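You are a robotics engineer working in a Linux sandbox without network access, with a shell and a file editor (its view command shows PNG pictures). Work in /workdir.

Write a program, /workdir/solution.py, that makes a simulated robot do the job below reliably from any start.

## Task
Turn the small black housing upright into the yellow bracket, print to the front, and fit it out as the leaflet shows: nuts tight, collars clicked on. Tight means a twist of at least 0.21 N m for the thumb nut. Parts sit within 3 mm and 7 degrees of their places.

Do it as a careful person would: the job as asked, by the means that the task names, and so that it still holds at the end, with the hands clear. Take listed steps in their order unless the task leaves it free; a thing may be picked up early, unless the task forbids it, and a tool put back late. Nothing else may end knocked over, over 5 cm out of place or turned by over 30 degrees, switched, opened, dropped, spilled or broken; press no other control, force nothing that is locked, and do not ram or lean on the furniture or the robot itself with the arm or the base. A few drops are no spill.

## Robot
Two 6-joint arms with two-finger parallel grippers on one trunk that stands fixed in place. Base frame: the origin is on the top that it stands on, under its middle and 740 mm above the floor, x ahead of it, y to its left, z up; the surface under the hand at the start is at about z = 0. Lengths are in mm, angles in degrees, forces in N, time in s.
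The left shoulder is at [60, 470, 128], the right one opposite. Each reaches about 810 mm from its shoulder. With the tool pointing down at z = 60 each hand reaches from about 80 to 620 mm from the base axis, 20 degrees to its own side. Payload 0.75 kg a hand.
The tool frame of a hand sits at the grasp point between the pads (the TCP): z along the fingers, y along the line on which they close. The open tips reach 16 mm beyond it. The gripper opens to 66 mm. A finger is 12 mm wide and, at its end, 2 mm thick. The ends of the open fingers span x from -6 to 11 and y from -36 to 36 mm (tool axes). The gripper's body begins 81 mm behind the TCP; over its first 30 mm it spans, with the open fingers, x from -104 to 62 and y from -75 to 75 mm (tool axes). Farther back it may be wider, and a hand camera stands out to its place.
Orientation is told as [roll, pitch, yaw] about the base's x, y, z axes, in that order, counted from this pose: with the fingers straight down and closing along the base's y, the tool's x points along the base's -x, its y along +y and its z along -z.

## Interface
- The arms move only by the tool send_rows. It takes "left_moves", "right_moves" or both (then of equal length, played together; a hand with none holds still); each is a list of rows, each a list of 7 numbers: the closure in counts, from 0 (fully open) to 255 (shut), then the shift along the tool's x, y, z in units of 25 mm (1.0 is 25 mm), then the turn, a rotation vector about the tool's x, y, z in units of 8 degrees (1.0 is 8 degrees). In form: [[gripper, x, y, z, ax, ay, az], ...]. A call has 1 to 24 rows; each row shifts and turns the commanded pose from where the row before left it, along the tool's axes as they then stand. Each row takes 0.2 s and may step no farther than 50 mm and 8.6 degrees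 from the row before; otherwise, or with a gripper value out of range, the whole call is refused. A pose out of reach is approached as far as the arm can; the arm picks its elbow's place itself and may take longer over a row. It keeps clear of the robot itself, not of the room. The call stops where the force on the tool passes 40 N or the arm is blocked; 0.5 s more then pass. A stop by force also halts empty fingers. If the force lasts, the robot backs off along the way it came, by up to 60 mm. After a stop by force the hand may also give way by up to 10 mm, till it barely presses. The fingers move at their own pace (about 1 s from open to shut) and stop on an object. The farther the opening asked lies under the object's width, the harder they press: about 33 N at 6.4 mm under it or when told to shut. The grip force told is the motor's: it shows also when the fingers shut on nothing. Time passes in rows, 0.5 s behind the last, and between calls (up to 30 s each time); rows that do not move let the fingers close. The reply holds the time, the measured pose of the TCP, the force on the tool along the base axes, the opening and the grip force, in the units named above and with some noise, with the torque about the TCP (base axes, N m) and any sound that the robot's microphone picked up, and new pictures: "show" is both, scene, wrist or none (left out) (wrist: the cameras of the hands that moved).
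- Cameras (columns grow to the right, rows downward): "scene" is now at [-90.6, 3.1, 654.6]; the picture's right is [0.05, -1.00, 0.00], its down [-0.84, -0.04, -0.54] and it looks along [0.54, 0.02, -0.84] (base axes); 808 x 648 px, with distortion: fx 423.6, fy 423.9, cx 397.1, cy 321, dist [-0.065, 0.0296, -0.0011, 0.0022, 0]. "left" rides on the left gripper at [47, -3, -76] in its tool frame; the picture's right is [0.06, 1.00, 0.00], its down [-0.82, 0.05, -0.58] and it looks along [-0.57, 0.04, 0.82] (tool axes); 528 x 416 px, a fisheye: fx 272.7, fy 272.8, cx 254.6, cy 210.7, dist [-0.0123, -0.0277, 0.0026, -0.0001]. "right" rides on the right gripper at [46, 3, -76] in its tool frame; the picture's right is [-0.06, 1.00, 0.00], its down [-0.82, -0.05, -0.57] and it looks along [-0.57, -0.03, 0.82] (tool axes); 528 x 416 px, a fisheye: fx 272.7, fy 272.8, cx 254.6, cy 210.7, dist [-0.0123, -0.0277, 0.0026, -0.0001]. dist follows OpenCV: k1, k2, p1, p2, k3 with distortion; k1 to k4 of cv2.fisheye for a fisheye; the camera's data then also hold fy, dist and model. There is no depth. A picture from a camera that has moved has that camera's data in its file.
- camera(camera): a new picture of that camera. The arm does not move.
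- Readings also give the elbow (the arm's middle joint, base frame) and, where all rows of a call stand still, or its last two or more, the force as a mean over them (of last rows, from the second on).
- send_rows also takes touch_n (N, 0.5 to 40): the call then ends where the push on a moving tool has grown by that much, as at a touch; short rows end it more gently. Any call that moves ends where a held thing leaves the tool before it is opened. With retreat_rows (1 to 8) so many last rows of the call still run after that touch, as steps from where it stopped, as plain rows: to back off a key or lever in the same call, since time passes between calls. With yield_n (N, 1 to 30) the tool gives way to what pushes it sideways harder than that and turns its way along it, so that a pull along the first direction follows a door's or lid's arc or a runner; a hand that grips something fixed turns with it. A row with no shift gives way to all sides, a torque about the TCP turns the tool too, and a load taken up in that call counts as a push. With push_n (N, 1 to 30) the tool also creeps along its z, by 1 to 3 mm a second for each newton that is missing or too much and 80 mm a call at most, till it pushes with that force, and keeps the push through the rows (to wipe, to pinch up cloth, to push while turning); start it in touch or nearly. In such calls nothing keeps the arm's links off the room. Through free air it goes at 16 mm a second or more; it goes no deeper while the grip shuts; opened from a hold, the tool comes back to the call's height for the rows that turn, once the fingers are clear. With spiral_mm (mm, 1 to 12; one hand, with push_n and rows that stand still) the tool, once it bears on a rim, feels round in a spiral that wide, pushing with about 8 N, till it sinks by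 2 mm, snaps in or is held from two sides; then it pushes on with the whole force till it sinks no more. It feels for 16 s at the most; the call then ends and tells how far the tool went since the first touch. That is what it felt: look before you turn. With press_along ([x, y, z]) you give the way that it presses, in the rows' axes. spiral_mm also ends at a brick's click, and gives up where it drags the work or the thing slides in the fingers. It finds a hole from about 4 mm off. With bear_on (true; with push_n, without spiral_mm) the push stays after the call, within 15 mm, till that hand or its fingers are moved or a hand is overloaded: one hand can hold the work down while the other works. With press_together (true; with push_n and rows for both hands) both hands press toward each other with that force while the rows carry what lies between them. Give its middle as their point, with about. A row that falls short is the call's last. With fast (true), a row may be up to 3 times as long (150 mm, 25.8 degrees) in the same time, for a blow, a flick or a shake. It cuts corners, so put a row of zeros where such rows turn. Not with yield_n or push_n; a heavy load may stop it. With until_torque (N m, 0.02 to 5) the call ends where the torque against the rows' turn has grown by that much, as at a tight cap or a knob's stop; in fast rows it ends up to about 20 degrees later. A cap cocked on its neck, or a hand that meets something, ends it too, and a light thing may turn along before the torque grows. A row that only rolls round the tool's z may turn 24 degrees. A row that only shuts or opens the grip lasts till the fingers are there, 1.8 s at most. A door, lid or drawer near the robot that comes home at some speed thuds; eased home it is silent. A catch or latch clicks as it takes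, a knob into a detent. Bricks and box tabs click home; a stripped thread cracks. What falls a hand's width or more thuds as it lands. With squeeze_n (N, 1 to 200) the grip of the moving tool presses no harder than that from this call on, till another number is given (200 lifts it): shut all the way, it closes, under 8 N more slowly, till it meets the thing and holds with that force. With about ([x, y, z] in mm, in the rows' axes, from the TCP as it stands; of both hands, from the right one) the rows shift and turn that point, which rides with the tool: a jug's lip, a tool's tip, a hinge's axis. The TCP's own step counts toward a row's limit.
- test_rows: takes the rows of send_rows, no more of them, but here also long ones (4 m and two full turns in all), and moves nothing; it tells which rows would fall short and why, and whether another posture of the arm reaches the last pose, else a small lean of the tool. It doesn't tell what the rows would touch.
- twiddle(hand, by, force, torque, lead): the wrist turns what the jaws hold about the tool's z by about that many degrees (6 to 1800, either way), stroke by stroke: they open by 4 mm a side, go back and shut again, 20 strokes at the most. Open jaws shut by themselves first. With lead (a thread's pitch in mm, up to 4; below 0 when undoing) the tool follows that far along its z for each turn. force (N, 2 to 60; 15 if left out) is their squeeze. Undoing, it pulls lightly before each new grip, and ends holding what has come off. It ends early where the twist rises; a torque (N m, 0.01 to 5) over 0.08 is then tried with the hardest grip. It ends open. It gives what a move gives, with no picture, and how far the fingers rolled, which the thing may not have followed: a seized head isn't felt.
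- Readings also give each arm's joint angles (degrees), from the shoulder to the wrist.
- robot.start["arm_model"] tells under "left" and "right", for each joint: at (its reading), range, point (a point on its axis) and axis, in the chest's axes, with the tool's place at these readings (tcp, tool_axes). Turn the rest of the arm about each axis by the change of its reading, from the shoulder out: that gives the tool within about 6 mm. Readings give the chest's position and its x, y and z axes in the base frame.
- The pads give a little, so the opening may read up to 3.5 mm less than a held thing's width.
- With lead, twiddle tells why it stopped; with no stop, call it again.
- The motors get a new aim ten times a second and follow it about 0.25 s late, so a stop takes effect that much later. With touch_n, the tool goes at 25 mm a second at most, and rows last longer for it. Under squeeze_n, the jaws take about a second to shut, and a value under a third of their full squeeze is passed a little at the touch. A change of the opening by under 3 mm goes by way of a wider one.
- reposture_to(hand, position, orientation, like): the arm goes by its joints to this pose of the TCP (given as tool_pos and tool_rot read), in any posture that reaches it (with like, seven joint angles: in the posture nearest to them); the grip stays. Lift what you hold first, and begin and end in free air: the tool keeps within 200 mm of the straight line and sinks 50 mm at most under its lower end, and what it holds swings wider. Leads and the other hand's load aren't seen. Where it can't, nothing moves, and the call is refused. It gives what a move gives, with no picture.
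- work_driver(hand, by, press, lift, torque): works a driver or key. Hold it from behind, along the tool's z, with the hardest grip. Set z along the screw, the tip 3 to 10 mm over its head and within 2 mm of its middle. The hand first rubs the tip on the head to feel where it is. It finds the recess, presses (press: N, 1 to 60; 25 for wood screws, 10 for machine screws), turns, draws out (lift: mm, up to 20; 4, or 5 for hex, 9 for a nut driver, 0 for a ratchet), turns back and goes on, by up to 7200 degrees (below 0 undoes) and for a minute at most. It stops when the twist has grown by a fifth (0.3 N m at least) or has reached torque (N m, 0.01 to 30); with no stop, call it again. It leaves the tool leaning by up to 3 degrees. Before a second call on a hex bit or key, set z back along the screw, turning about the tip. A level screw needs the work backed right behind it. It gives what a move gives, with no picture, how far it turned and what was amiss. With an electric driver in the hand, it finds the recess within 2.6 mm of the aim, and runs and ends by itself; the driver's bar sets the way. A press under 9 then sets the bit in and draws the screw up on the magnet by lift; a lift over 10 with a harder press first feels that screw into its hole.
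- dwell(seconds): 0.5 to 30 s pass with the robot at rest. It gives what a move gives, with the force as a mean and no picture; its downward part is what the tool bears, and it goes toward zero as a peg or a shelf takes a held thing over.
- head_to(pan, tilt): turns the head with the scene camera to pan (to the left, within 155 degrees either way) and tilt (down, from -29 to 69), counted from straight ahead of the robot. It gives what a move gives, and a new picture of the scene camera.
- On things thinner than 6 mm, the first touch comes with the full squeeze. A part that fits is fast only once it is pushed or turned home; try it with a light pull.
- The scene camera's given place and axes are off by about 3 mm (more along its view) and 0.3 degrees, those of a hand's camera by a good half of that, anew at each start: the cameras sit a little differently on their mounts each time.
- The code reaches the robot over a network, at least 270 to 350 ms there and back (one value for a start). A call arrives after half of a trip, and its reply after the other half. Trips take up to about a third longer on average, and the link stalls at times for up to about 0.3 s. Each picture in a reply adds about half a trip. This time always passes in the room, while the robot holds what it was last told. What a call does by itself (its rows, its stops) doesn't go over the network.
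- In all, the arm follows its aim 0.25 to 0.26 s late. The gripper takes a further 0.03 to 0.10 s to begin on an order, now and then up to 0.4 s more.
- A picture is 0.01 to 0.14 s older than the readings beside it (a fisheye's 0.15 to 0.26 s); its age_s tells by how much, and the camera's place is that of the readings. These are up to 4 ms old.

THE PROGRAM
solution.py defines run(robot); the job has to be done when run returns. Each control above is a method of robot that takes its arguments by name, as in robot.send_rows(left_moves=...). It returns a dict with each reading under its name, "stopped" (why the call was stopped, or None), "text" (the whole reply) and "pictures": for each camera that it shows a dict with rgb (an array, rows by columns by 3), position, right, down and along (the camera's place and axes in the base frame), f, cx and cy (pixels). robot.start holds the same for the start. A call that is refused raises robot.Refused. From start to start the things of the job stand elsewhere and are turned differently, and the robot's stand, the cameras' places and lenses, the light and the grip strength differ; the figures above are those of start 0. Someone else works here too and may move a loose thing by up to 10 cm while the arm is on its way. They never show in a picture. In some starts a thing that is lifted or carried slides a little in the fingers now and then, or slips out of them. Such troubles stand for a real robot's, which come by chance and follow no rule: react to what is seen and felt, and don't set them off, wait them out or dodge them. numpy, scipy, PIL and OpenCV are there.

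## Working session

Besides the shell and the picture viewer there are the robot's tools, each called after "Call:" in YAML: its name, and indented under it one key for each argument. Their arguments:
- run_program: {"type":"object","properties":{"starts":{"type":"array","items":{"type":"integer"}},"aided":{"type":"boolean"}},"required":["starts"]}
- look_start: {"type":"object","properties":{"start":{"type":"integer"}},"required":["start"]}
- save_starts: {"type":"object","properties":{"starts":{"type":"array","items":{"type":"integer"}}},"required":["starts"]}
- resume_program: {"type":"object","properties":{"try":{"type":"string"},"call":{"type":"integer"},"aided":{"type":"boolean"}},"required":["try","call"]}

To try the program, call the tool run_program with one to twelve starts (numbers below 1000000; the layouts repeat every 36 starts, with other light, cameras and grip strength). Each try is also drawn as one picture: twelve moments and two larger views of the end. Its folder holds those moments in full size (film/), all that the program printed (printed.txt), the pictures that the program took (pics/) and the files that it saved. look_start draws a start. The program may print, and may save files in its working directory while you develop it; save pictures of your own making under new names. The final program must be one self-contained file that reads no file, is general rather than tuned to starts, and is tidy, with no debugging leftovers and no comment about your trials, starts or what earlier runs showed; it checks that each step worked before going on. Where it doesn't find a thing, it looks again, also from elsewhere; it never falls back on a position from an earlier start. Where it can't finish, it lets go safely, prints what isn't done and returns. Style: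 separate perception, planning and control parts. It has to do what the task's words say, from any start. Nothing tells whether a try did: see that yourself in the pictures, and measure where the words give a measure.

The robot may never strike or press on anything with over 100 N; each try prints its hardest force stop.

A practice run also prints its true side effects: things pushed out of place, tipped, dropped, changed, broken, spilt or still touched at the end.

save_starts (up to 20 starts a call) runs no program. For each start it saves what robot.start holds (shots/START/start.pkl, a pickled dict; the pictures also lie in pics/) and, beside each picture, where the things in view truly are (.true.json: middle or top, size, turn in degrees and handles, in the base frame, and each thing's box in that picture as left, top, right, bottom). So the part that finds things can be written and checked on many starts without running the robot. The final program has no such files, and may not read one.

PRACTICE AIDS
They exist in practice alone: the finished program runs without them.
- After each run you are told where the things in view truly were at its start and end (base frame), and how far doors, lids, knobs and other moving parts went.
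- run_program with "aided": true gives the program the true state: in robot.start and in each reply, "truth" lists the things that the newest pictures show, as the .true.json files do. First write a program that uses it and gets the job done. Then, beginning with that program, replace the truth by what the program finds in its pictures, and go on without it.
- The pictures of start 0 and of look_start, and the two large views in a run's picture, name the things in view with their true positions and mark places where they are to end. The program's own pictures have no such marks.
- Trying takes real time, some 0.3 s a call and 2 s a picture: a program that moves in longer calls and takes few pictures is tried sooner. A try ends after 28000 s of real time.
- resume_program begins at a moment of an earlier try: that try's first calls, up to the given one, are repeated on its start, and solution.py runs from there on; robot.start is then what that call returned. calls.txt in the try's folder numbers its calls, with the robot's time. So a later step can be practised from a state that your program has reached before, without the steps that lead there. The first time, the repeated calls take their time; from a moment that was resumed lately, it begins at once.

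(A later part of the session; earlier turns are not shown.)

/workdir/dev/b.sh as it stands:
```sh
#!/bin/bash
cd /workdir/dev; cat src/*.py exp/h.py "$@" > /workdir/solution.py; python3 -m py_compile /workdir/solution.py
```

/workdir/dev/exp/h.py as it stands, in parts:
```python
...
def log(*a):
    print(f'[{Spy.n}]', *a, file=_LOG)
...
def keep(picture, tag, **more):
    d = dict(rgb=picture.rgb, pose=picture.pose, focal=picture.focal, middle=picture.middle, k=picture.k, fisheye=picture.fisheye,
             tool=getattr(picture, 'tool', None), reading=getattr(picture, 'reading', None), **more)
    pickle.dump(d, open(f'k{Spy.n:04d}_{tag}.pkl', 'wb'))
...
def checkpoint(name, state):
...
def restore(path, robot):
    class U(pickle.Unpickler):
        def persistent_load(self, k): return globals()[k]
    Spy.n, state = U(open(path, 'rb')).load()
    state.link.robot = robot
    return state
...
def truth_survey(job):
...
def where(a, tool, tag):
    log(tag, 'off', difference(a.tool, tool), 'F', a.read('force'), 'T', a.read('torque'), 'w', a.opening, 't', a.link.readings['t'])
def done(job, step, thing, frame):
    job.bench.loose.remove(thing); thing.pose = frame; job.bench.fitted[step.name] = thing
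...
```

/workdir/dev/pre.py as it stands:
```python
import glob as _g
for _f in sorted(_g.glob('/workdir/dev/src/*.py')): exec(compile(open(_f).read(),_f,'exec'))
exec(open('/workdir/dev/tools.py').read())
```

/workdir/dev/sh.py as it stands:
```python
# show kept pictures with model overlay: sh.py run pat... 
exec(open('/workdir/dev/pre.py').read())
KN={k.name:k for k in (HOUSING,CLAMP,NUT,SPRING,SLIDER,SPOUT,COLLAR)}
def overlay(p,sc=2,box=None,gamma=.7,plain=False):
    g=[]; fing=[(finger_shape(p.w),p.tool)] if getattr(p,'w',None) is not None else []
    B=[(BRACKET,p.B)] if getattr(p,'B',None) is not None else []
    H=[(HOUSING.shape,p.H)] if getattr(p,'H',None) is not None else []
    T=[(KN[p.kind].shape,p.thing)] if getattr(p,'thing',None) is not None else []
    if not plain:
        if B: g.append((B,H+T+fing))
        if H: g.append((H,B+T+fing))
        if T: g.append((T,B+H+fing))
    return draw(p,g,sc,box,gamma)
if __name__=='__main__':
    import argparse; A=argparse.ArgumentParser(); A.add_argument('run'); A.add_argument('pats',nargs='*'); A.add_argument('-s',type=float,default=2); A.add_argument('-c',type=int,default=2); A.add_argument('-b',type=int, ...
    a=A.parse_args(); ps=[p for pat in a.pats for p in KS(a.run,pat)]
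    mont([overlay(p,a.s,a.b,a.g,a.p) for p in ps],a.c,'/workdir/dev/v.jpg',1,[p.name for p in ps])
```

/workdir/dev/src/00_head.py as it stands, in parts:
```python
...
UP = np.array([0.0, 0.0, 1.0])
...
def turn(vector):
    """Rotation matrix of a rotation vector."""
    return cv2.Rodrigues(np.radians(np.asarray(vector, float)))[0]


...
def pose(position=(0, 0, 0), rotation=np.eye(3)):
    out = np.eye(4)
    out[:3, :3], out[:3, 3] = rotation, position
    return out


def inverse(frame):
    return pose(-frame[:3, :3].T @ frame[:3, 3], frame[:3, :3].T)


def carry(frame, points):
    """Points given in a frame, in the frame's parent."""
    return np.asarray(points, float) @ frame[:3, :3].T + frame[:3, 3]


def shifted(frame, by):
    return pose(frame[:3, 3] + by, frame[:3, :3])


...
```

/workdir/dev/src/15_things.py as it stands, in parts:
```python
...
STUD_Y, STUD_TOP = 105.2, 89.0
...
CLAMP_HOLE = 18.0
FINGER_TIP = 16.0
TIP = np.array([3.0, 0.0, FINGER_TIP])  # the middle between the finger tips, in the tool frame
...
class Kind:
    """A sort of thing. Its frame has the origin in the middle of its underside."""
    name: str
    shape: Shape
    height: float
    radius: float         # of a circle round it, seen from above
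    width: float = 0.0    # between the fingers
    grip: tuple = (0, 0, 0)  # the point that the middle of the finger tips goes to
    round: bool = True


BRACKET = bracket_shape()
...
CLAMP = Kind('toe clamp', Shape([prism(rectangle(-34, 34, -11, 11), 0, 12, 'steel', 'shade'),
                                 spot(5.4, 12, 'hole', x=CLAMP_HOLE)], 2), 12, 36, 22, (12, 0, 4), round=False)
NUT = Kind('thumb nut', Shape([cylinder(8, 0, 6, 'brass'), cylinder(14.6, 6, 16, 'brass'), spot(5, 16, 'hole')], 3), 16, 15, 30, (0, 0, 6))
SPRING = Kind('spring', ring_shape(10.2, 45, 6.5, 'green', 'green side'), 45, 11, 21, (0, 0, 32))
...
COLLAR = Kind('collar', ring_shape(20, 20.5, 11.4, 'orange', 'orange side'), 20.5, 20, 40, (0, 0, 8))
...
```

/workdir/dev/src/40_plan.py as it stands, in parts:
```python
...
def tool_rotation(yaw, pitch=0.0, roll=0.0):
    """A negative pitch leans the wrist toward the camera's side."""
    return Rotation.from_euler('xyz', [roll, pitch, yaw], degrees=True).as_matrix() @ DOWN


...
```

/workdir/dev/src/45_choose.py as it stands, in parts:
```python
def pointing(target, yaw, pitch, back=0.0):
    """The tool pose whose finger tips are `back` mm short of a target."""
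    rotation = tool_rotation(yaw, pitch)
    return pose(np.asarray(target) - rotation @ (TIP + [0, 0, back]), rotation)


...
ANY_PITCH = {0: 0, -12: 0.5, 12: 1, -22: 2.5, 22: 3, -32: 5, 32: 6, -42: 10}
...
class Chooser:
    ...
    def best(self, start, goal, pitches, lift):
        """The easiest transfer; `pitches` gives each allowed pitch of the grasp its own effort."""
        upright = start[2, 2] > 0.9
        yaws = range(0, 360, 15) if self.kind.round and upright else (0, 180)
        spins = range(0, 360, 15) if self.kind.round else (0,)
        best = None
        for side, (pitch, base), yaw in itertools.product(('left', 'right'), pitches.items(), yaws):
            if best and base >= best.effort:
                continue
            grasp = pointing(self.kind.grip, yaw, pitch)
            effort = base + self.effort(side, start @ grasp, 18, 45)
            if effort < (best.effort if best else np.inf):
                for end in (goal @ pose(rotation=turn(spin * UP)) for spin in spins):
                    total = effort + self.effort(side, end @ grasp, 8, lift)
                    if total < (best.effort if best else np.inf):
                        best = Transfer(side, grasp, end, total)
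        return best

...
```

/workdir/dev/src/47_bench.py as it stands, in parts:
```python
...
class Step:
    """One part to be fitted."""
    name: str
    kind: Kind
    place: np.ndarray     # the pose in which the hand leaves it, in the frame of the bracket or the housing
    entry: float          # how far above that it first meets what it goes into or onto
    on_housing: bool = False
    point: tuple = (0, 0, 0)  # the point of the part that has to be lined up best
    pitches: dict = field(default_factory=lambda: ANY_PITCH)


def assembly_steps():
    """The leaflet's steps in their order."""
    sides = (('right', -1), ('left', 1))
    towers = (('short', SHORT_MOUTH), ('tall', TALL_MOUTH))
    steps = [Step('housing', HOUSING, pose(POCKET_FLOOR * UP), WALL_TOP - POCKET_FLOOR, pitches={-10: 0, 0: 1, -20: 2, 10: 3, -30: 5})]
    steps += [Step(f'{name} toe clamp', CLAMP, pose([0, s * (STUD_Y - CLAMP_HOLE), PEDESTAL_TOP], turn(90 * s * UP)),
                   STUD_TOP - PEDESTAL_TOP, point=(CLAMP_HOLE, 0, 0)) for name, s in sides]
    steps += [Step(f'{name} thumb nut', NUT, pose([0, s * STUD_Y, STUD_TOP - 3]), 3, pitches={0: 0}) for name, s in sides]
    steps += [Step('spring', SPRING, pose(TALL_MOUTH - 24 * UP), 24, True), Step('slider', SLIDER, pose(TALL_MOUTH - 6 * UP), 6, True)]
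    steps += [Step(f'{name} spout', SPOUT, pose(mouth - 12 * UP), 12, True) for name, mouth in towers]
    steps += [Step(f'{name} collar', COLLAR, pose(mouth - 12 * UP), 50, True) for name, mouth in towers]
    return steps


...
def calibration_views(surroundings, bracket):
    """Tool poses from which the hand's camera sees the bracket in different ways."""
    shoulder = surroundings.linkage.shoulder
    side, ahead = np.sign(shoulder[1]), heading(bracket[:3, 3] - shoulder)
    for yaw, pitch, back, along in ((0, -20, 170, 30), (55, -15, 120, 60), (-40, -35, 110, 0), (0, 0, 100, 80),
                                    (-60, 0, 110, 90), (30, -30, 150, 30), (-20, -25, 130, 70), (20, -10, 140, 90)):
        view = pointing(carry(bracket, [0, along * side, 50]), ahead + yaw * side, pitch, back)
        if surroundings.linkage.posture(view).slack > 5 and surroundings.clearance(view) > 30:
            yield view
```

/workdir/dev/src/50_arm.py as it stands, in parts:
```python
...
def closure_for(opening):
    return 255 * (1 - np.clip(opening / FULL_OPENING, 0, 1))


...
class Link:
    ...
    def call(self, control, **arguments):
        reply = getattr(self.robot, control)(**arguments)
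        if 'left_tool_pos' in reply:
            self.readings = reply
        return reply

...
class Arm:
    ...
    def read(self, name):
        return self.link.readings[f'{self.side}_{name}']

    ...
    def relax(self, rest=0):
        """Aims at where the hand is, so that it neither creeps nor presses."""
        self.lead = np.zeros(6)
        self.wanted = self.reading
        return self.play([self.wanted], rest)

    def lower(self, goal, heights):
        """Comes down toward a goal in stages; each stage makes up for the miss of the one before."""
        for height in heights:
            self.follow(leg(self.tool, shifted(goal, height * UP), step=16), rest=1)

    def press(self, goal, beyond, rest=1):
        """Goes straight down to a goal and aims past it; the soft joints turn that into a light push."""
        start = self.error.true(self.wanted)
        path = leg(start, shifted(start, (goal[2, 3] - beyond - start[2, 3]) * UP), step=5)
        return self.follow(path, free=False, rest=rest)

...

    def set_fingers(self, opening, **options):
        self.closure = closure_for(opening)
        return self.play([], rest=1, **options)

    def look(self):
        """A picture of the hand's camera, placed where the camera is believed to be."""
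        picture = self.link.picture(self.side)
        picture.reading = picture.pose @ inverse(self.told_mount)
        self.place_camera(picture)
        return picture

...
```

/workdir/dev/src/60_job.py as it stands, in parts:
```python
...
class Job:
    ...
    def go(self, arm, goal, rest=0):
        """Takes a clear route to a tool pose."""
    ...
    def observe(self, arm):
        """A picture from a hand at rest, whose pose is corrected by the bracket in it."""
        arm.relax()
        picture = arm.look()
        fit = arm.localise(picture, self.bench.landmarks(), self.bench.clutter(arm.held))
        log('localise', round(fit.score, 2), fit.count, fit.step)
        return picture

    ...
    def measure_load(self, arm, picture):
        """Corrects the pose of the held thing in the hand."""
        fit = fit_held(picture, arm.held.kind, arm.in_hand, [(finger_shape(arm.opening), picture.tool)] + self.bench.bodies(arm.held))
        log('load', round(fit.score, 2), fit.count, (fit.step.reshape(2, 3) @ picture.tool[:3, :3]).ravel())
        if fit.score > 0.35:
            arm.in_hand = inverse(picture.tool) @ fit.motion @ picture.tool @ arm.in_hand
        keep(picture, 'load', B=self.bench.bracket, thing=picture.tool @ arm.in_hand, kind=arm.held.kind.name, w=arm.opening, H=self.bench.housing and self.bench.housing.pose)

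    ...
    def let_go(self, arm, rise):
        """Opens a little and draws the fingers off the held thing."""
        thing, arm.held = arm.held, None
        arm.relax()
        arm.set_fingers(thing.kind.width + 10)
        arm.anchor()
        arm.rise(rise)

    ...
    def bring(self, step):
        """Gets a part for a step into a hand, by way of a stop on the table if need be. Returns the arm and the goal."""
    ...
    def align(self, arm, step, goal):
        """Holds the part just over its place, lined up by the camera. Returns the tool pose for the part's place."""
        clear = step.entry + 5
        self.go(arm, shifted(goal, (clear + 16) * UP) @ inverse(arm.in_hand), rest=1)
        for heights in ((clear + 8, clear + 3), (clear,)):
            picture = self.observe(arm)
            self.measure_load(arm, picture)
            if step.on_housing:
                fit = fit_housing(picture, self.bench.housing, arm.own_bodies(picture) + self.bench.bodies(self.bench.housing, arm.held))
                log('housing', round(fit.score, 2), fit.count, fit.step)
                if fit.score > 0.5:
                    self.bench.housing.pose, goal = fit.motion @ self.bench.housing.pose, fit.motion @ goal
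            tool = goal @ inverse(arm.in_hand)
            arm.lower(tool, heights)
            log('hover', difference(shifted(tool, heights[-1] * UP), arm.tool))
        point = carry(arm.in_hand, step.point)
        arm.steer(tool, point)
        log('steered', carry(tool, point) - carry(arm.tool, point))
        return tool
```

```bash
cd /workdir/dev; python3 - <<'E'
s=open('src/15_things.py').read()
s=s.replace("(12, 0, 4), round=False","(16, 0, 4), round=False")
open('src/15_things.py','w').write(s)
s=open('src/47_bench.py').read()
s=s.replace("""    pitches: dict = field(default_factory=lambda: ANY_PITCH)
""","""    pitches: dict = field(default_factory=lambda: ANY_PITCH)
    aside: tuple = (0, 0, 0)  # how far the part keeps to the side, in its own frame, until it is nearly down
""")
s=s.replace("point=(CLAMP_HOLE, 0, 0)) for name","point=(CLAMP_HOLE, 0, 0), aside=(6, 0, 0)) for name")
s=s.replace("pose(mouth - 12 * UP), 12, True) for name, mouth in towers]\n    steps += [Step(f'{name} collar', COLLAR, pose(mouth - 12 * UP), 50, True)","pose(mouth - 14 * UP), 14, True) for name, mouth in towers]\n    steps += [Step(f'{name} collar', COLLAR, pose(mouth - 12 * UP), 48, True)")
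open('src/47_bench.py','w').write(s)
s=open('src/60_job.py').read()
s=s.replace("""        self.go(arm, shifted(goal, (clear + 16) * UP) @ inverse(arm.in_hand), rest=1)
        for heights in ((clear + 8, clear + 3), (clear,)):""","""        self.go(arm, goal @ pose(step.aside + (clear + 16) * UP) @ inverse(arm.in_hand), rest=1)
        for heights, share in (((clear + 8, clear + 3), 0.5), ((clear,), 0)):""")
s=s.replace("arm.lower(tool, heights)\n            log('hover'","arm.lower(shifted(tool, share * goal[:3, :3] @ step.aside), heights)\n            log('hover'")
open('src/60_job.py','w').write(s)
E
cat > exp/x6.py <<'E'
def staged(job, step, depths, look=True):
    arm, goal = job.bring(step); thing = arm.held
    tool = job.align(arm, step, goal)
    checkpoint(step.name.replace(' ', '_') + '_over', job)
    for d in depths:
        arm.press(tool, d); where(arm, tool, f'pressed {d}')
    return arm, thing, goal, tool
def experiment(robot):
    job = restore('/workdir/runs/011_start0/cp_housing.pkl', robot); steps = assembly_steps()
    arm, thing, goal, tool = staged(job, steps[1], (-23, -10, 7))
    job.measure_load(arm, job.observe(arm)); done(job, steps[1], thing, goal); job.let_go(arm, 40)
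    checkpoint('clamp', job)
    step = steps[3]
    arm, thing, goal, tool = staged(job, step, (0, 4, 8))
    keep(arm.look(), 'nuton')
    checkpoint('nut_on', job)
    for by in (90, 360, 1800):
        r = job.link.call('twiddle', hand=arm.side, by=by, force=15, torque=0.3, lead=1.25); where(arm, tool, 'twiddled')
        keep(arm.look(), 'tw'); truth_survey(job)
E
./b.sh exp/x6.py; sed -n 70,75p /workdir/runs/011_start0/calls.txt | cut -c1-150
```

```text
70 120.8 s send_rows
71 122.0 s send_rows
72 124.3 s send_rows
73 129.4 s send_rows
74 132.8 s send_rows
75 133.9 s send_rows
```

Call:
resume_program:
  try: "011_start0"
  call: 72
  aided: true

```text
start 0: the program ran to its end; ended at 322 s after 56 calls; force stops 0; side effects: none; picture: runs/012_start0/film.png
truly, at the start (base frame, mm): small black housing middle [348.0, 332.0, 19.0], turned -86.0 degrees; green spring middle [472.0, 182.0, 23.0], turned 52.0 degrees; white slider middle [194.0, 165.0, 7.0], turned -53.0 degrees; toe clamp middle [397.0, 63.0, 6.0], turned 110.0 degrees; grey hose spout middle [182.0, -120.0, 25.0], turned -46.0 degrees; toe clamp middle [527.0, -281.0, 6.0], turned 19.0 degrees; grey hose spout middle [464.0, 91.0, 25.0], turned 99.0 degrees; thumb nut middle [181.0, -223.0, 8.0], turned 100.0 degrees; orange collar middle [346.0, -143.0, 10.0], turned -87.0 degrees; thumb nut middle [270.0, -254.0, 8.0], turned 48.0 degrees; orange collar middle [297.0, -338.0, 10.0], turned -133.0 degrees; leaflet middle [611.0, 41.0, 133.0], turned -89.0 degrees
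truly, at the end (base frame, mm): small black housing middle [305.0, 51.0, 99.0], turned -90.0 degrees; green spring middle [472.0, 182.0, 23.0], turned 52.0 degrees; white slider middle [194.0, 165.0, 7.0], turned -53.0 degrees; toe clamp middle [397.0, 63.0, 6.0], turned 110.0 degrees; grey hose spout middle [182.0, -120.0, 25.0], turned -46.0 degrees; toe clamp middle [305.0, -36.0, 66.0], turned -92.0 degrees; grey hose spout middle [464.0, 91.0, 25.0], turned 99.0 degrees; thumb nut middle [181.0, -223.0, 8.0], turned 100.0 degrees; orange collar middle [346.0, -143.0, 10.0], turned -87.0 degrees; thumb nut middle [305.0, -55.0, 84.0], turned 37.0 degrees; orange collar middle [297.0, -338.0, 10.0], turned -133.0 degrees; leaflet middle [611.0, 41.0, 133.0], turned -89.0 degrees
```

```bash
cd /workdir/runs/012_start0; cut -c1-420 log.txt; cd /workdir/dev; python3 sh.py 012 load nuton tw -s 1 -c 3
```

```text
[72] PLAN right toe clamp [ 527. -281.    0.] [('right', array([0., 0., 0.]), array([301.6, -37.6,  59.5]), 15)]
[76] localise 0.0 0 [0. 0. 0. 0. 0. 0.]
[76] measure toe clamp 0.85 112 [-4.4 -0.9 -2.8  0.  -0.  -0.6]
[79] at grasp [ 1.3  0.4  0.8  0.1 -0.5 -0.2]
[81] closed 21.8 [-0.5  0.2  0.6 -0.  -0.  -0.1]
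[85] localise 0.98 112 [-0.8  0.1  0.8 -0.5 -0.  -0.6]
[85] load 0.82 87 [ 0.3  0.3 -3.2 -0.  -2.5 -0.5]
[87] hover [ 0.1  3.5  1.   0.  -0.2  0.1]
[89] localise 1.0 100 [-0.3  0.7 -0.2 -0.3 -0.1  0. ]
[89] load 0.91 88 [-0.  -0.2 -0.9  0.1 -2.   0.3]
[90] hover [ 0.2  0.1  2.6  0.2 -0.2 -0.1]
[90] steered [  0.2   0.1 -31.9]
[90] CHECKPOINT right_toe_clamp_over
[91] pressed -23 off [ 0.7 -0.8 26.3  0.1  0.   0.1] F [-1.3, -1.6, 0.4] T [-0.17, 0.05, 0.0] w 21.7 t 154.2
[92] pressed -10 off [ 1.  -1.1 13.2 -0.   0.1 -0. ] F [-1.0, -1.8, 1.7] T [-0.17, 0.05, 0.0] w 21.7 t 155.9
[93] pressed 7 off [ 0.8 -0.6 -0.2 -0.1  0.  -0. ] F [-2.8, -5.1, 10.2] T [-0.37, 0.08, 0.01] w 21.7 t 157.8
[95] localise 0.93 61 [-0.2 -0.5 -0.8 -0.2  0.  -0. ]
[95] load 0.86 88 [-0.4 -0.1 -0.1  0.3 -0.   0.3]
[98] CHECKPOINT clamp
[98] PLAN right thumb nut [ 270. -254.    0.] [('right', array([0., 0., 0.]), array([301.6, -55.6,  86. ]), 4)]
[101] localise 0.87 60 [ 1.1  0.8  0.8  0.3 -0.3  0. ]
[101] measure thumb nut 0.58 62 [-3.2 -1.  -0.3 -0.   0.   0. ]
[104] at grasp [ 0.7  0.3  0.2  0.1 -0.1 -0.2]
[106] closed 28.9 [ 1.1  1.2  0.1  0.4 -0.4 -0.2]
[110] localise 0.99 135 [ 0.4  0.   1.4 -0.3  0.1  0.1]
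[110] load 0.47 55 [ 1.4 -0.3 -0.5 -0.3 -0.6  0. ]
[112] hover [-0.2 -0.8 -1.8 -0.2 -0.2  0.1]
[114] localise 0.99 135 [ 0.4  0.6  0.3 -0.4  0.2  0. ]
[114] load 0.49 52 [ 0.2 -0.1 -0.4  0.2  0.1  0. ]
[115] hover [-0.2 -0.1  0.6 -0.2  0.  -0.3]
[115] steered [-0.2 -0.2 -7.4]
[115] CHECKPOINT right_thumb_nut_over
[116] pressed 0 off [-0.3 -1.2  1.5  0.1  0.   0.3] F [1.4, 2.3, 1.2] T [-0.08, 0.04, -0.03] w 28.9 t 192.8
[117] pressed 4 off [-0.3 -1.3 -3.1  0.  -0.1  0.3] F [-2.0, -1.0, 3.0] T [-0.14, 0.14, -0.02] w 28.9 t 194.1
[118] pressed 8 off [-0.9 -1.8 -6.7 -0.1  0.1  0.3] F [-2.2, -2.3, 9.9] T [-0.01, 0.11, 0.02] w 28.9 t 195.5
[119] CHECKPOINT nut_on
[120]     twiddle {'hand': 'right', 'by': 90, 'force': 15, 'torque': 0.3, 'lead': 1.25}  fingers rolled: 90.0 strokes: 2
[120] twiddled off [  2.6  -4.5  -9.4  -0.7  -2.5 -89.8] F [1.2, 0.3, 0.9] T [-0.09, 0.0, 0.02] w 44.9 t 203.8
[122] TRUTH [('ousing', [305.0, 50.0, 99.0], -90.0, 0), (' clamp', [305.0, -37.0, 66.0], -90.0, 0), ('mb nut', [305.0, -55.0, 87.0], -21.0, 0)]
[123]     twiddle {'hand': 'right', 'by': 360, 'force': 15, 'torque': 0.3, 'lead': 1.25}  fingers rolled: 360.0 strokes: 3
[123] twiddled off [ -0.   -5.3 -14.5  -2.2  -2.3 -99.6] F [-2.3, -2.0, -1.0] T [0.06, -0.09, 0.05] w 66.1 t 257.0
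[125] TRUTH [('ousing', [305.0, 51.0, 99.0], -90.0, 0), (' clamp', [305.0, -37.0, 66.0], -89.0, 0), ('mb nut', [305.0, -55.0, 86.0], -15.0, 0)]
[126]     twiddle {'hand': 'right', 'by': 1800, 'force': 15, 'torque': 0.3, 'lead': 1.25}  fingers rolled: 667.0 strokes: 6
[126] twiddled off [ -2.2  -3.2 -20.   -2.   -0.2 -54.1] F [-1.4, -3.2, 0.2] T [0.01, -0.01, -0.01] w 44.6 t 320.9
[128] TRUTH [('ousing', [305.0, 51.0, 99.0], -90.0, 0), (' clamp', [305.0, -36.0, 66.0], -92.0, 0), ('mb nut', [305.0, -55.0, 84.0], 37.0, 0)]
```

View /workdir/dev/v.jpg

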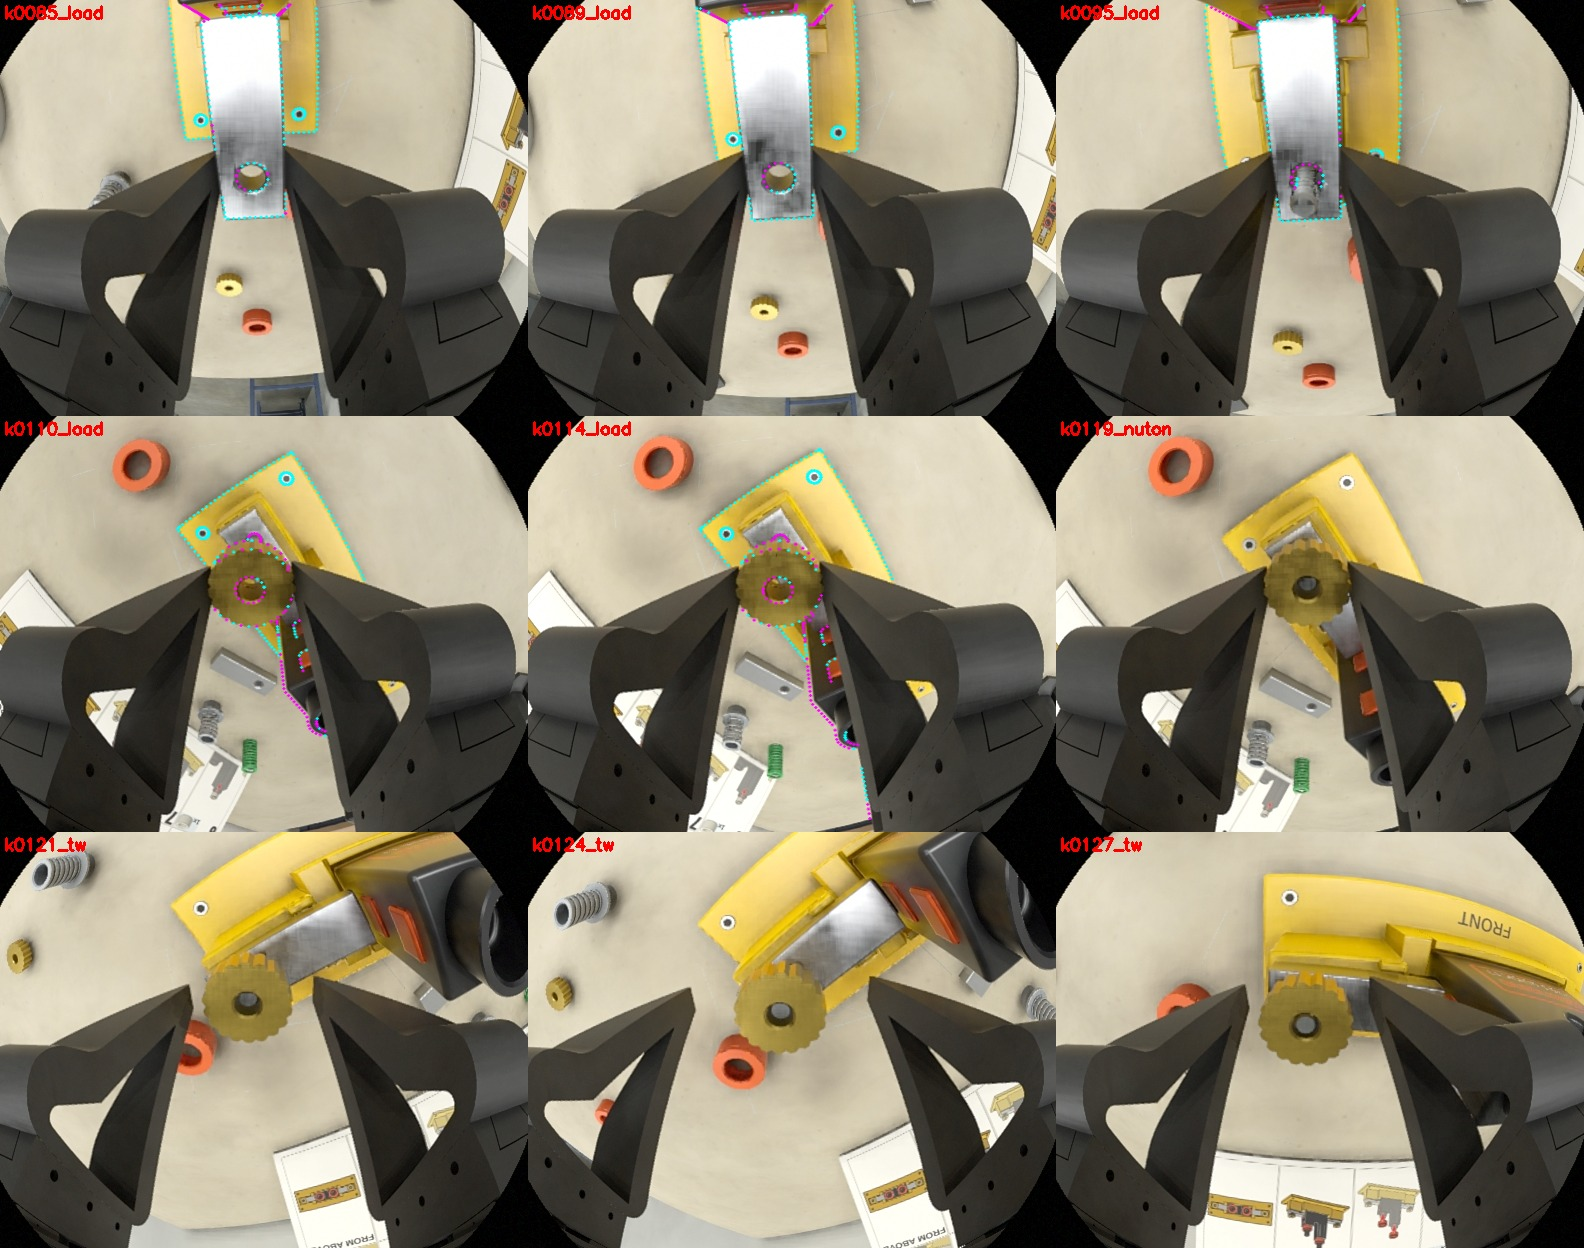

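```bash
cd /workdir/dev; python3 - <<'E'
s=open('src/45_choose.py').read()
s=s.replace('''def pointing(target, yaw, pitch, back=0.0):
    """The tool pose whose finger tips are `back` mm short of a target."""
    rotation = tool_rotation(yaw, pitch)
    return pose(np.asarray(target) - rotation @ (TIP + [0, 0, back]), rotation)
''','''def pointing(target, yaw, pitch, point=TIP):
    """The tool pose that brings a point of the tool frame to a target."""
    rotation = tool_rotation(yaw, pitch)
    return pose(np.asarray(target) - rotation @ point, rotation)
''')
s=s.replace("pointing(self.kind.grip, yaw, pitch)","pointing(self.kind.grip, yaw, pitch, self.kind.pad)")
open('src/45_choose.py','w').write(s)
s=open('src/47_bench.py').read()
s=s.replace("ahead + yaw * side, pitch, back)","ahead + yaw * side, pitch, TIP + [0, 0, back])")
s=s.replace("pose([0, s * STUD_Y, STUD_TOP - 3]), 3,","pose([0, s * STUD_Y, STUD_TOP - 9.5]), 9.5,")
open('src/47_bench.py','w').write(s)
s=open('src/15_things.py').read()
s=s.replace("""    round: bool = True
""","""    round: bool = True
    pad: tuple = tuple(TIP)  # the point of the tool frame that goes there
""").replace("# the point that the middle of the finger tips goes to","# the point that the finger tips go to")
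s=s.replace("16, 15, 30, (0, 0, 6))","16, 15, 30, (0, 0, 6),\n           pad=(0, 0, FINGER_TIP))")
open('src/15_things.py','w').write(s)
s=open('src/50_arm.py').read()
s=s.replace('''    def set_fingers(self''','''    def roll(self, opening, angle, pace=24.0, **options):
        """Sets the fingers, then turns the last joint alone."""
        self.closure = closure_for(opening)
        count = int(np.ceil(abs(angle) / pace))
        moves = [[float(self.closure), 0, 0, 0, 0, 0, share * float(angle) / count / 8] for share in [0] + [1] * count]
        self.aim = self.aim @ pose(rotation=turn(angle * UP))
        return self.link.call('send_rows', **{f'{self.side}_moves': moves}, **options)

    def set_fingers(self''')
open('src/50_arm.py','w').write(s)
E
cat > exp/x7.py <<'E'
def staged(job, step, depths, look=True):
    arm, goal = job.bring(step); thing = arm.held
    tool = job.align(arm, step, goal)
    checkpoint(step.name.replace(' ', '_') + '_over', job)
    for d in depths:
        arm.press(tool, d); where(arm, tool, f'pressed {d}')
    return arm, thing, goal, tool
def st(arm, tag, stud):
    log(tag, 'tip', carry(arm.tool, [0, 0, 16]) - stud, 'q6', arm.read('joint angles')[-1], 'F', arm.read('force'), 'T', arm.read('torque'), 'w', arm.opening, arm.read('grip_force'), 't', arm.link.readings['t'])
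def experiment(robot):
    job = restore('/workdir/runs/012_start0/cp_clamp.pkl', robot); steps = assembly_steps()
    step = steps[3]
    arm, thing, goal, tool = staged(job, step, (-2, 5))
    stud = goal[:3, 3] * [1, 1, 0]
    arm.relax(); arm.held = None; done(job, step, thing, goal)
    checkpoint('nut_on', job)
    st(arm, 'on', stud)
    arm.roll(42, -90 - arm.read('joint angles')[-1]); st(arm, 'back', stud)
    for k in range(16):
        r = arm.roll(0, 168, until_torque=0.15, squeeze_n=12); st(arm, f'turned {k}', stud)
        if r['stopped'] or 'torque' in r['text'].split('head pan')[-1]: break
        arm.roll(42, -168); st(arm, 'back', stud)
        if k in (0, 5): truth_survey(job)
    checkpoint('snug', job)
    job.link.call('dwell', seconds=0.5); st(arm, 'dwell', stud)
    truth_survey(job); keep(arm.look(), 'snug')
E
./b.sh exp/x7.py
```

```text
(no output)
```

Call:
resume_program:
  try: "012_start0"
  call: 98
  aided: true

```text
start 0: the program ran to its end; ended at 331 s after 59 calls; force stops 0; side effects: guide nut1 on the floor; picture: runs/013_start0/film.png
truly, at the start (base frame, mm): small black housing middle [348.0, 332.0, 19.0], turned -86.0 degrees; green spring middle [472.0, 182.0, 23.0], turned 52.0 degrees; white slider middle [194.0, 165.0, 7.0], turned -53.0 degrees; toe clamp middle [397.0, 63.0, 6.0], turned 110.0 degrees; grey hose spout middle [182.0, -120.0, 25.0], turned -46.0 degrees; toe clamp middle [527.0, -281.0, 6.0], turned 19.0 degrees; grey hose spout middle [464.0, 91.0, 25.0], turned 99.0 degrees; thumb nut middle [181.0, -223.0, 8.0], turned 100.0 degrees; orange collar middle [346.0, -143.0, 10.0], turned -87.0 degrees; thumb nut middle [270.0, -254.0, 8.0], turned 48.0 degrees; orange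 collar middle [297.0, -338.0, 10.0], turned -133.0 degrees; leaflet middle [611.0, 41.0, 133.0], turned -89.0 degrees
truly, at the end (base frame, mm): small black housing middle [305.0, 50.0, 99.0], turned -90.0 degrees; green spring middle [472.0, 182.0, 23.0], turned 52.0 degrees; white slider middle [194.0, 165.0, 7.0], turned -53.0 degrees; toe clamp middle [397.0, 63.0, 6.0], turned 110.0 degrees; grey hose spout middle [182.0, -120.0, 25.0], turned -46.0 degrees; toe clamp middle [305.0, -37.0, 69.0], turned -90.0 degrees; grey hose spout middle [464.0, 91.0, 25.0], turned 99.0 degrees; thumb nut middle [181.0, -223.0, 8.0], turned 100.0 degrees; orange collar middle [346.0, -143.0, 10.0], turned -87.0 degrees; thumb nut middle [360.0, -1386.0, -725.0], turned -127.0 degrees; orange collar middle [297.0, -338.0, 10.0], turned -133.0 degrees; leaflet middle [611.0, 41.0, 133.0], turned -89.0 degrees
```

```bash
cd /workdir/runs/013_start0; cut -c1-250 log.txt | grep -v "send_rows {'until_torque': 0.15, 'squeeze_n': 12} $" | head -50
```

```text
[98] PLAN right thumb nut [ 270. -254.    0.] [('right', array([0., 0., 0.]), array([301.6, -55.6,  79.5]), 4)]
[101] localise 0.88 60 [ 1.4  0.6  0.9  0.3 -0.1  0. ]
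[101] measure thumb nut 0.54 59 [-3.  -0.8 -1.3 -0.   0.  -0. ]
[104] at grasp [-0.2  0.4 -0.5  0.1  0.   0.2]
[106] closed 28.7 [-0.   1.  -0.3  0.2 -0.   0.2]
[110] localise 0.98 132 [ 0.4  0.2  1.3 -0.3  0.1  0.1]
[110] load 0.4 57 [ 1.9 -0.1 -0.3  0.1 -1.3  0. ]
[112] hover [-1.2 -0.4 -1.2 -0.1  0.2  0.3]
[114] localise 0.98 135 [-0.   0.4  0.2 -0.4  0.1  0. ]
[114] load 0.43 54 [ 0.9 -0.1 -1.4  0.1 -0.3 -0. ]
[115] hover [ 0.4  1.1  0.7  0.2 -0.3 -0.1]
[116] steered [  0.2   0.3 -13.7]
[116] CHECKPOINT right_thumb_nut_over
[117] pressed -2 off [ 1.3  2.3  8.4  0.8 -0.3  0.4] F [1.5, 2.5, 12.5] T [-0.2, 0.1, -0.01] w 28.7 t 193.6
[118] pressed 5 off [ 2.5  3.8  5.4  1.4 -0.6  0.5] F [2.2, 4.5, 13.8] T [-0.17, 0.07, 0.02] w 28.7 t 195.1
[119] CHECKPOINT nut_on
[119] on tip [ 3.4  6.1 89.4] q6 -1.5 F [-1.8, -2.7, -1.8] T [0.07, -0.04, 0.03] w 28.7 33.0 t 196.3
[120] back tip [ 4.8  6.3 90.6] q6 -89.4 F [-0.4, 0.5, -1.4] T [0.03, -0.06, 0.01] w 41.6 0.0 t 198.6
[121]     send_rows {'until_torque': 0.15, 'squeeze_n': 12}  heard: thud, thud, thud
[121] turned 0 tip [ 5.   6.6 90.9] q6 77.5 F [-1.4, -2.7, -1.5] T [-0.01, -0.06, 0.0] w 0.0 0.1 t 203.5
[122] back tip [ 4.8  6.5 89.7] q6 -88.9 F [1.7, 4.5, 0.5] T [-0.04, 0.05, 0.01] w 41.5 0.1 t 206.6
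[123] TRUTH [('ousing', [305.0, 50.0, 99.0], -90.0, 0), (' clamp', [305.0, -37.0, 69.0], -90.0, 9), ('mb nut', [360.0, -1386.0, -725.0], -127.0, 90)]
[124] turned 1 tip [ 4.7  6.2 90.3] q6 77.5 F [0.2, -1.2, -1.0] T [-0.04, -0.02, 0.01] w 0.4 0.0 t 212.1
[125] back tip [ 4.2  6.1 90.6] q6 -89.1 F [2.0, 1.6, 0.9] T [-0.04, 0.05, 0.02] w 42.5 0.0 t 215.2
[126] turned 2 tip [ 4.6  6.8 90.8] q6 77.5 F [-2.0, -2.6, -0.9] T [0.02, -0.06, 0.01] w 0.0 26.0 t 220.1
[127] back tip [ 4.3  6.5 91.3] q6 -88.8 F [-0.8, -1.2, 0.2] T [0.06, -0.02, 0.0] w 41.1 0.1 t 223.2
[128] turned 3 tip [ 4.9  7.9 92.3] q6 77.6 F [0.4, 0.7, -0.4] T [0.04, -0.02, 0.01] w 0.0 1.1 t 227.9
[129] back tip [ 4.7  6.6 92.4] q6 -89.0 F [0.7, -0.8, -0.7] T [-0.02, 0.02, 0.03] w 41.7 0.2 t 231.1
[130] turned 4 tip [ 5.1  7.5 92.7] q6 77.3 F [1.1, 2.0, 0.4] T [-0.07, 0.03, 0.0] w 0.0 0.3 t 235.9
[131] back tip [ 4.5  7.  92.8] q6 -89.0 F [-0.9, -1.2, -1.0] T [0.02, -0.07, 0.02] w 41.8 0.1 t 239.0
[132] turned 5 tip [ 4.2  7.3 92.6] q6 77.7 F [-0.6, -0.8, -0.2] T [-0.02, -0.03, 0.03] w 0.2 0.0 t 243.9
[133] back tip [ 4.3  6.7 92.7] q6 -89.2 F [1.3, 0.8, -0.3] T [-0.04, 0.01, -0.01] w 42.1 0.1 t 246.9
[134] TRUTH [('ousing', [305.0, 50.0, 99.0], -90.0, 0), (' clamp', [305.0, -37.0, 69.0], -90.0, 9), ('mb nut', [360.0, -1386.0, -725.0], -127.0, 90)]
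[135] turned 6 tip [ 5.2  7.8 92.8] q6 77.6 F [2.0, 2.9, 0.1] T [-0.06, -0.01, 0.03] w 0.5 0.0 t 252.8
[136] back tip [ 4.6  6.2 92.6] q6 -89.1 F [-0.8, -1.4, -1.5] T [0.06, -0.05, -0.01] w 42.2 0.0 t 255.9
[137] turned 7 tip [ 5.3  7.7 93.1] q6 77.3 F [1.5, 2.6, 0.8] T [-0.03, -0.02, -0.01] w 0.0 25.2 t 260.9
[138] back tip [ 4.1  6.5 93.1] q6 -89.1 F [-1.9, -3.3, -2.2] T [0.08, -0.06, 0.02] w 42.4 0.1 t 263.9
[139] turned 8 tip [ 4.9  8.2 93.2] q6 77.6 F [1.2, 2.3, 0.1] T [-0.07, 0.02, 0.03] w 0.0 25.9 t 268.9
[140] back tip [ 4.4  7.2 93.1] q6 -89.0 F [0.9, 2.0, -0.1] T [0.0, 0.03, -0.01] w 42.1 0.0 t 272.1
[141] turned 9 tip [ 4.2  7.  91.9] q6 77.8 F [0.0, 0.7, -0.1] T [-0.08, 0.05, 0.01] w 0.1 26.2 t 277.1
[142] back tip [ 3.8  6.2 91.9] q6 -89.2 F [1.2, 1.2, -0.1] T [0.02, 0.0, 0.03] w 42.5 0.1 t 280.3
[143] turned 10 tip [ 4.8  6.5 92.4] q6 77.5 F [0.3, -0.8, -0.6] T [-0.06, 0.02, -0.02] w 0.0 25.2 t 285.2
[144] back tip [ 4.6  6.5 92.5] q6 -89.1 F [-1.1, -2.1, -1.8] T [0.11, -0.05, -0.02] w 41.1 0.1 t 288.3
[145] turned 11 tip [ 5.   7.4 92.8] q6 77.4 F [-0.6, -1.1, -0.2] T [0.1, -0.04, 0.02] w 0.2 1.4 t 293.1
[146] back tip [ 4.8  6.6 92.6] q6 -89.2 F [1.8, 3.0, 0.3] T [-0.06, 0.01, 0.03] w 41.5 0.0 t 296.2
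[147] turned 12 tip [ 4.6  7.2 92.4] q6 77.3 F [0.3, 2.1, 0.9] T [-0.06, 0.03, -0.01] w 0.0 0.7 t 300.9
[148] back tip [ 4.7  6.8 92.5] q6 -89.3 F [-0.3, 0.3, -1.2] T [0.06, -0.07, -0.01] w 42.1 0.1 t 304.1
[149] turned 13 tip [ 4.8  6.8 92.5] q6 77.6 F [1.1, 2.4, -0.3] T [-0.07, 0.08, 0.0] w 1.1 0.1 t 308.8
[150] back tip [ 4.3  5.7 92.7] q6 -89.0 F [0.1, 0.6, -0.1] T [-0.02, 0.01, -0.02] w 42.1 0.2 t 311.9
[151] turned 14 tip [ 5.1  7.4 92.7] q6 77.3 F [1.4, 4.1, 1.5] T [-0.11, 0.0, 0.01] w 0.0 25.3 t 316.8
```

View /workdir/runs/013_start0/film.png

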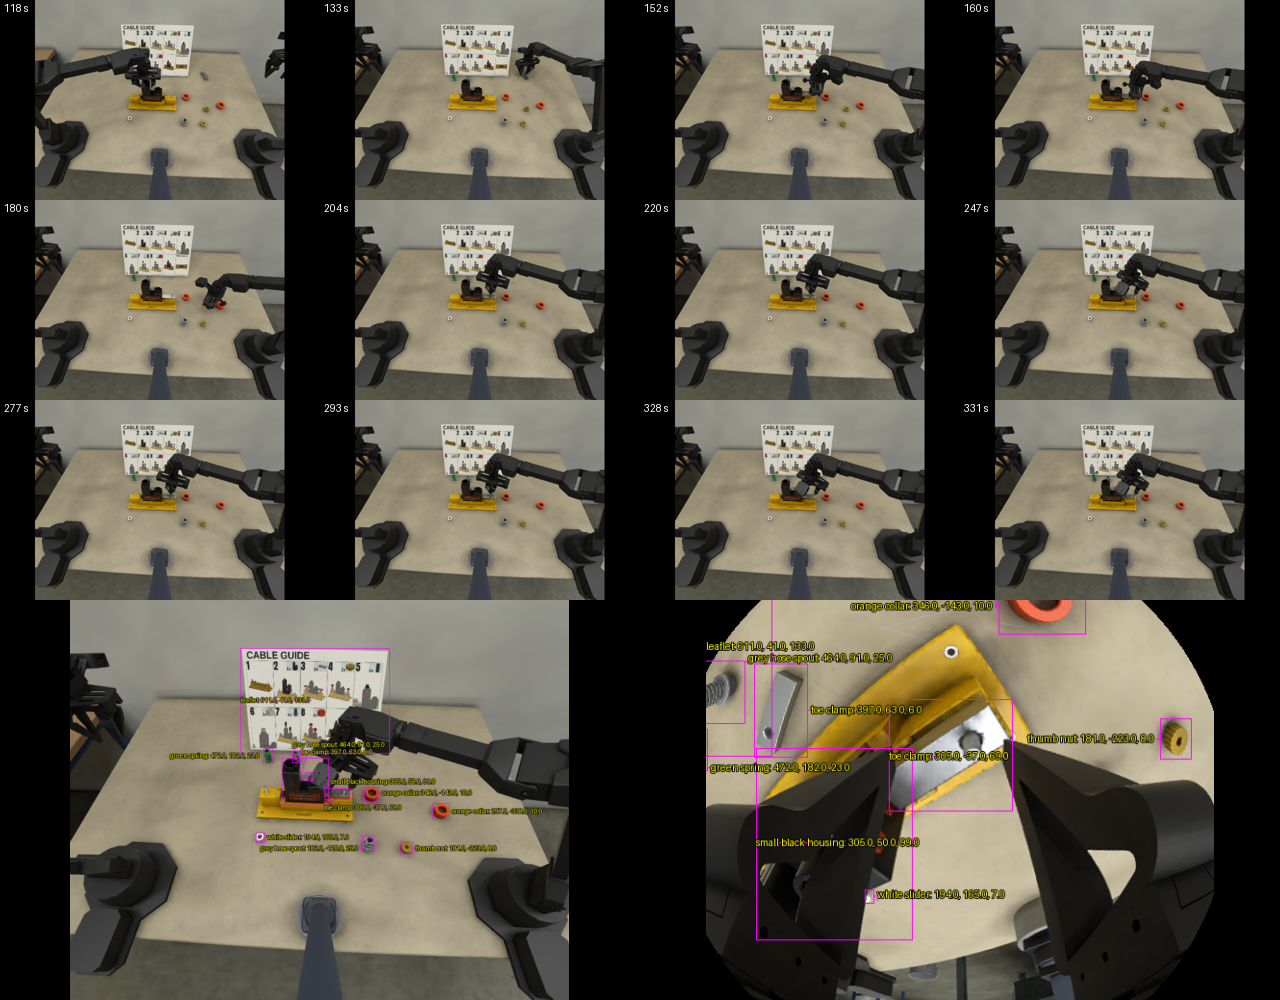

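```bash
cd /workdir/dev; python3 sh.py 013 0101 0110 0114 -s 4 -c 3 -b 190 70 320 230; cp v.jpg v2.jpg;  python3 sh.py 013 0101 0110 0114 -s 4 -c 3 -b 190 70 320 230 -p; python3 -c "
import cv2,numpy as np
cv2.imwrite('v.jpg',np.vstack([cv2.imread('v2.jpg'),cv2.imread('v.jpg')]))"
```

```text
(no output)
```

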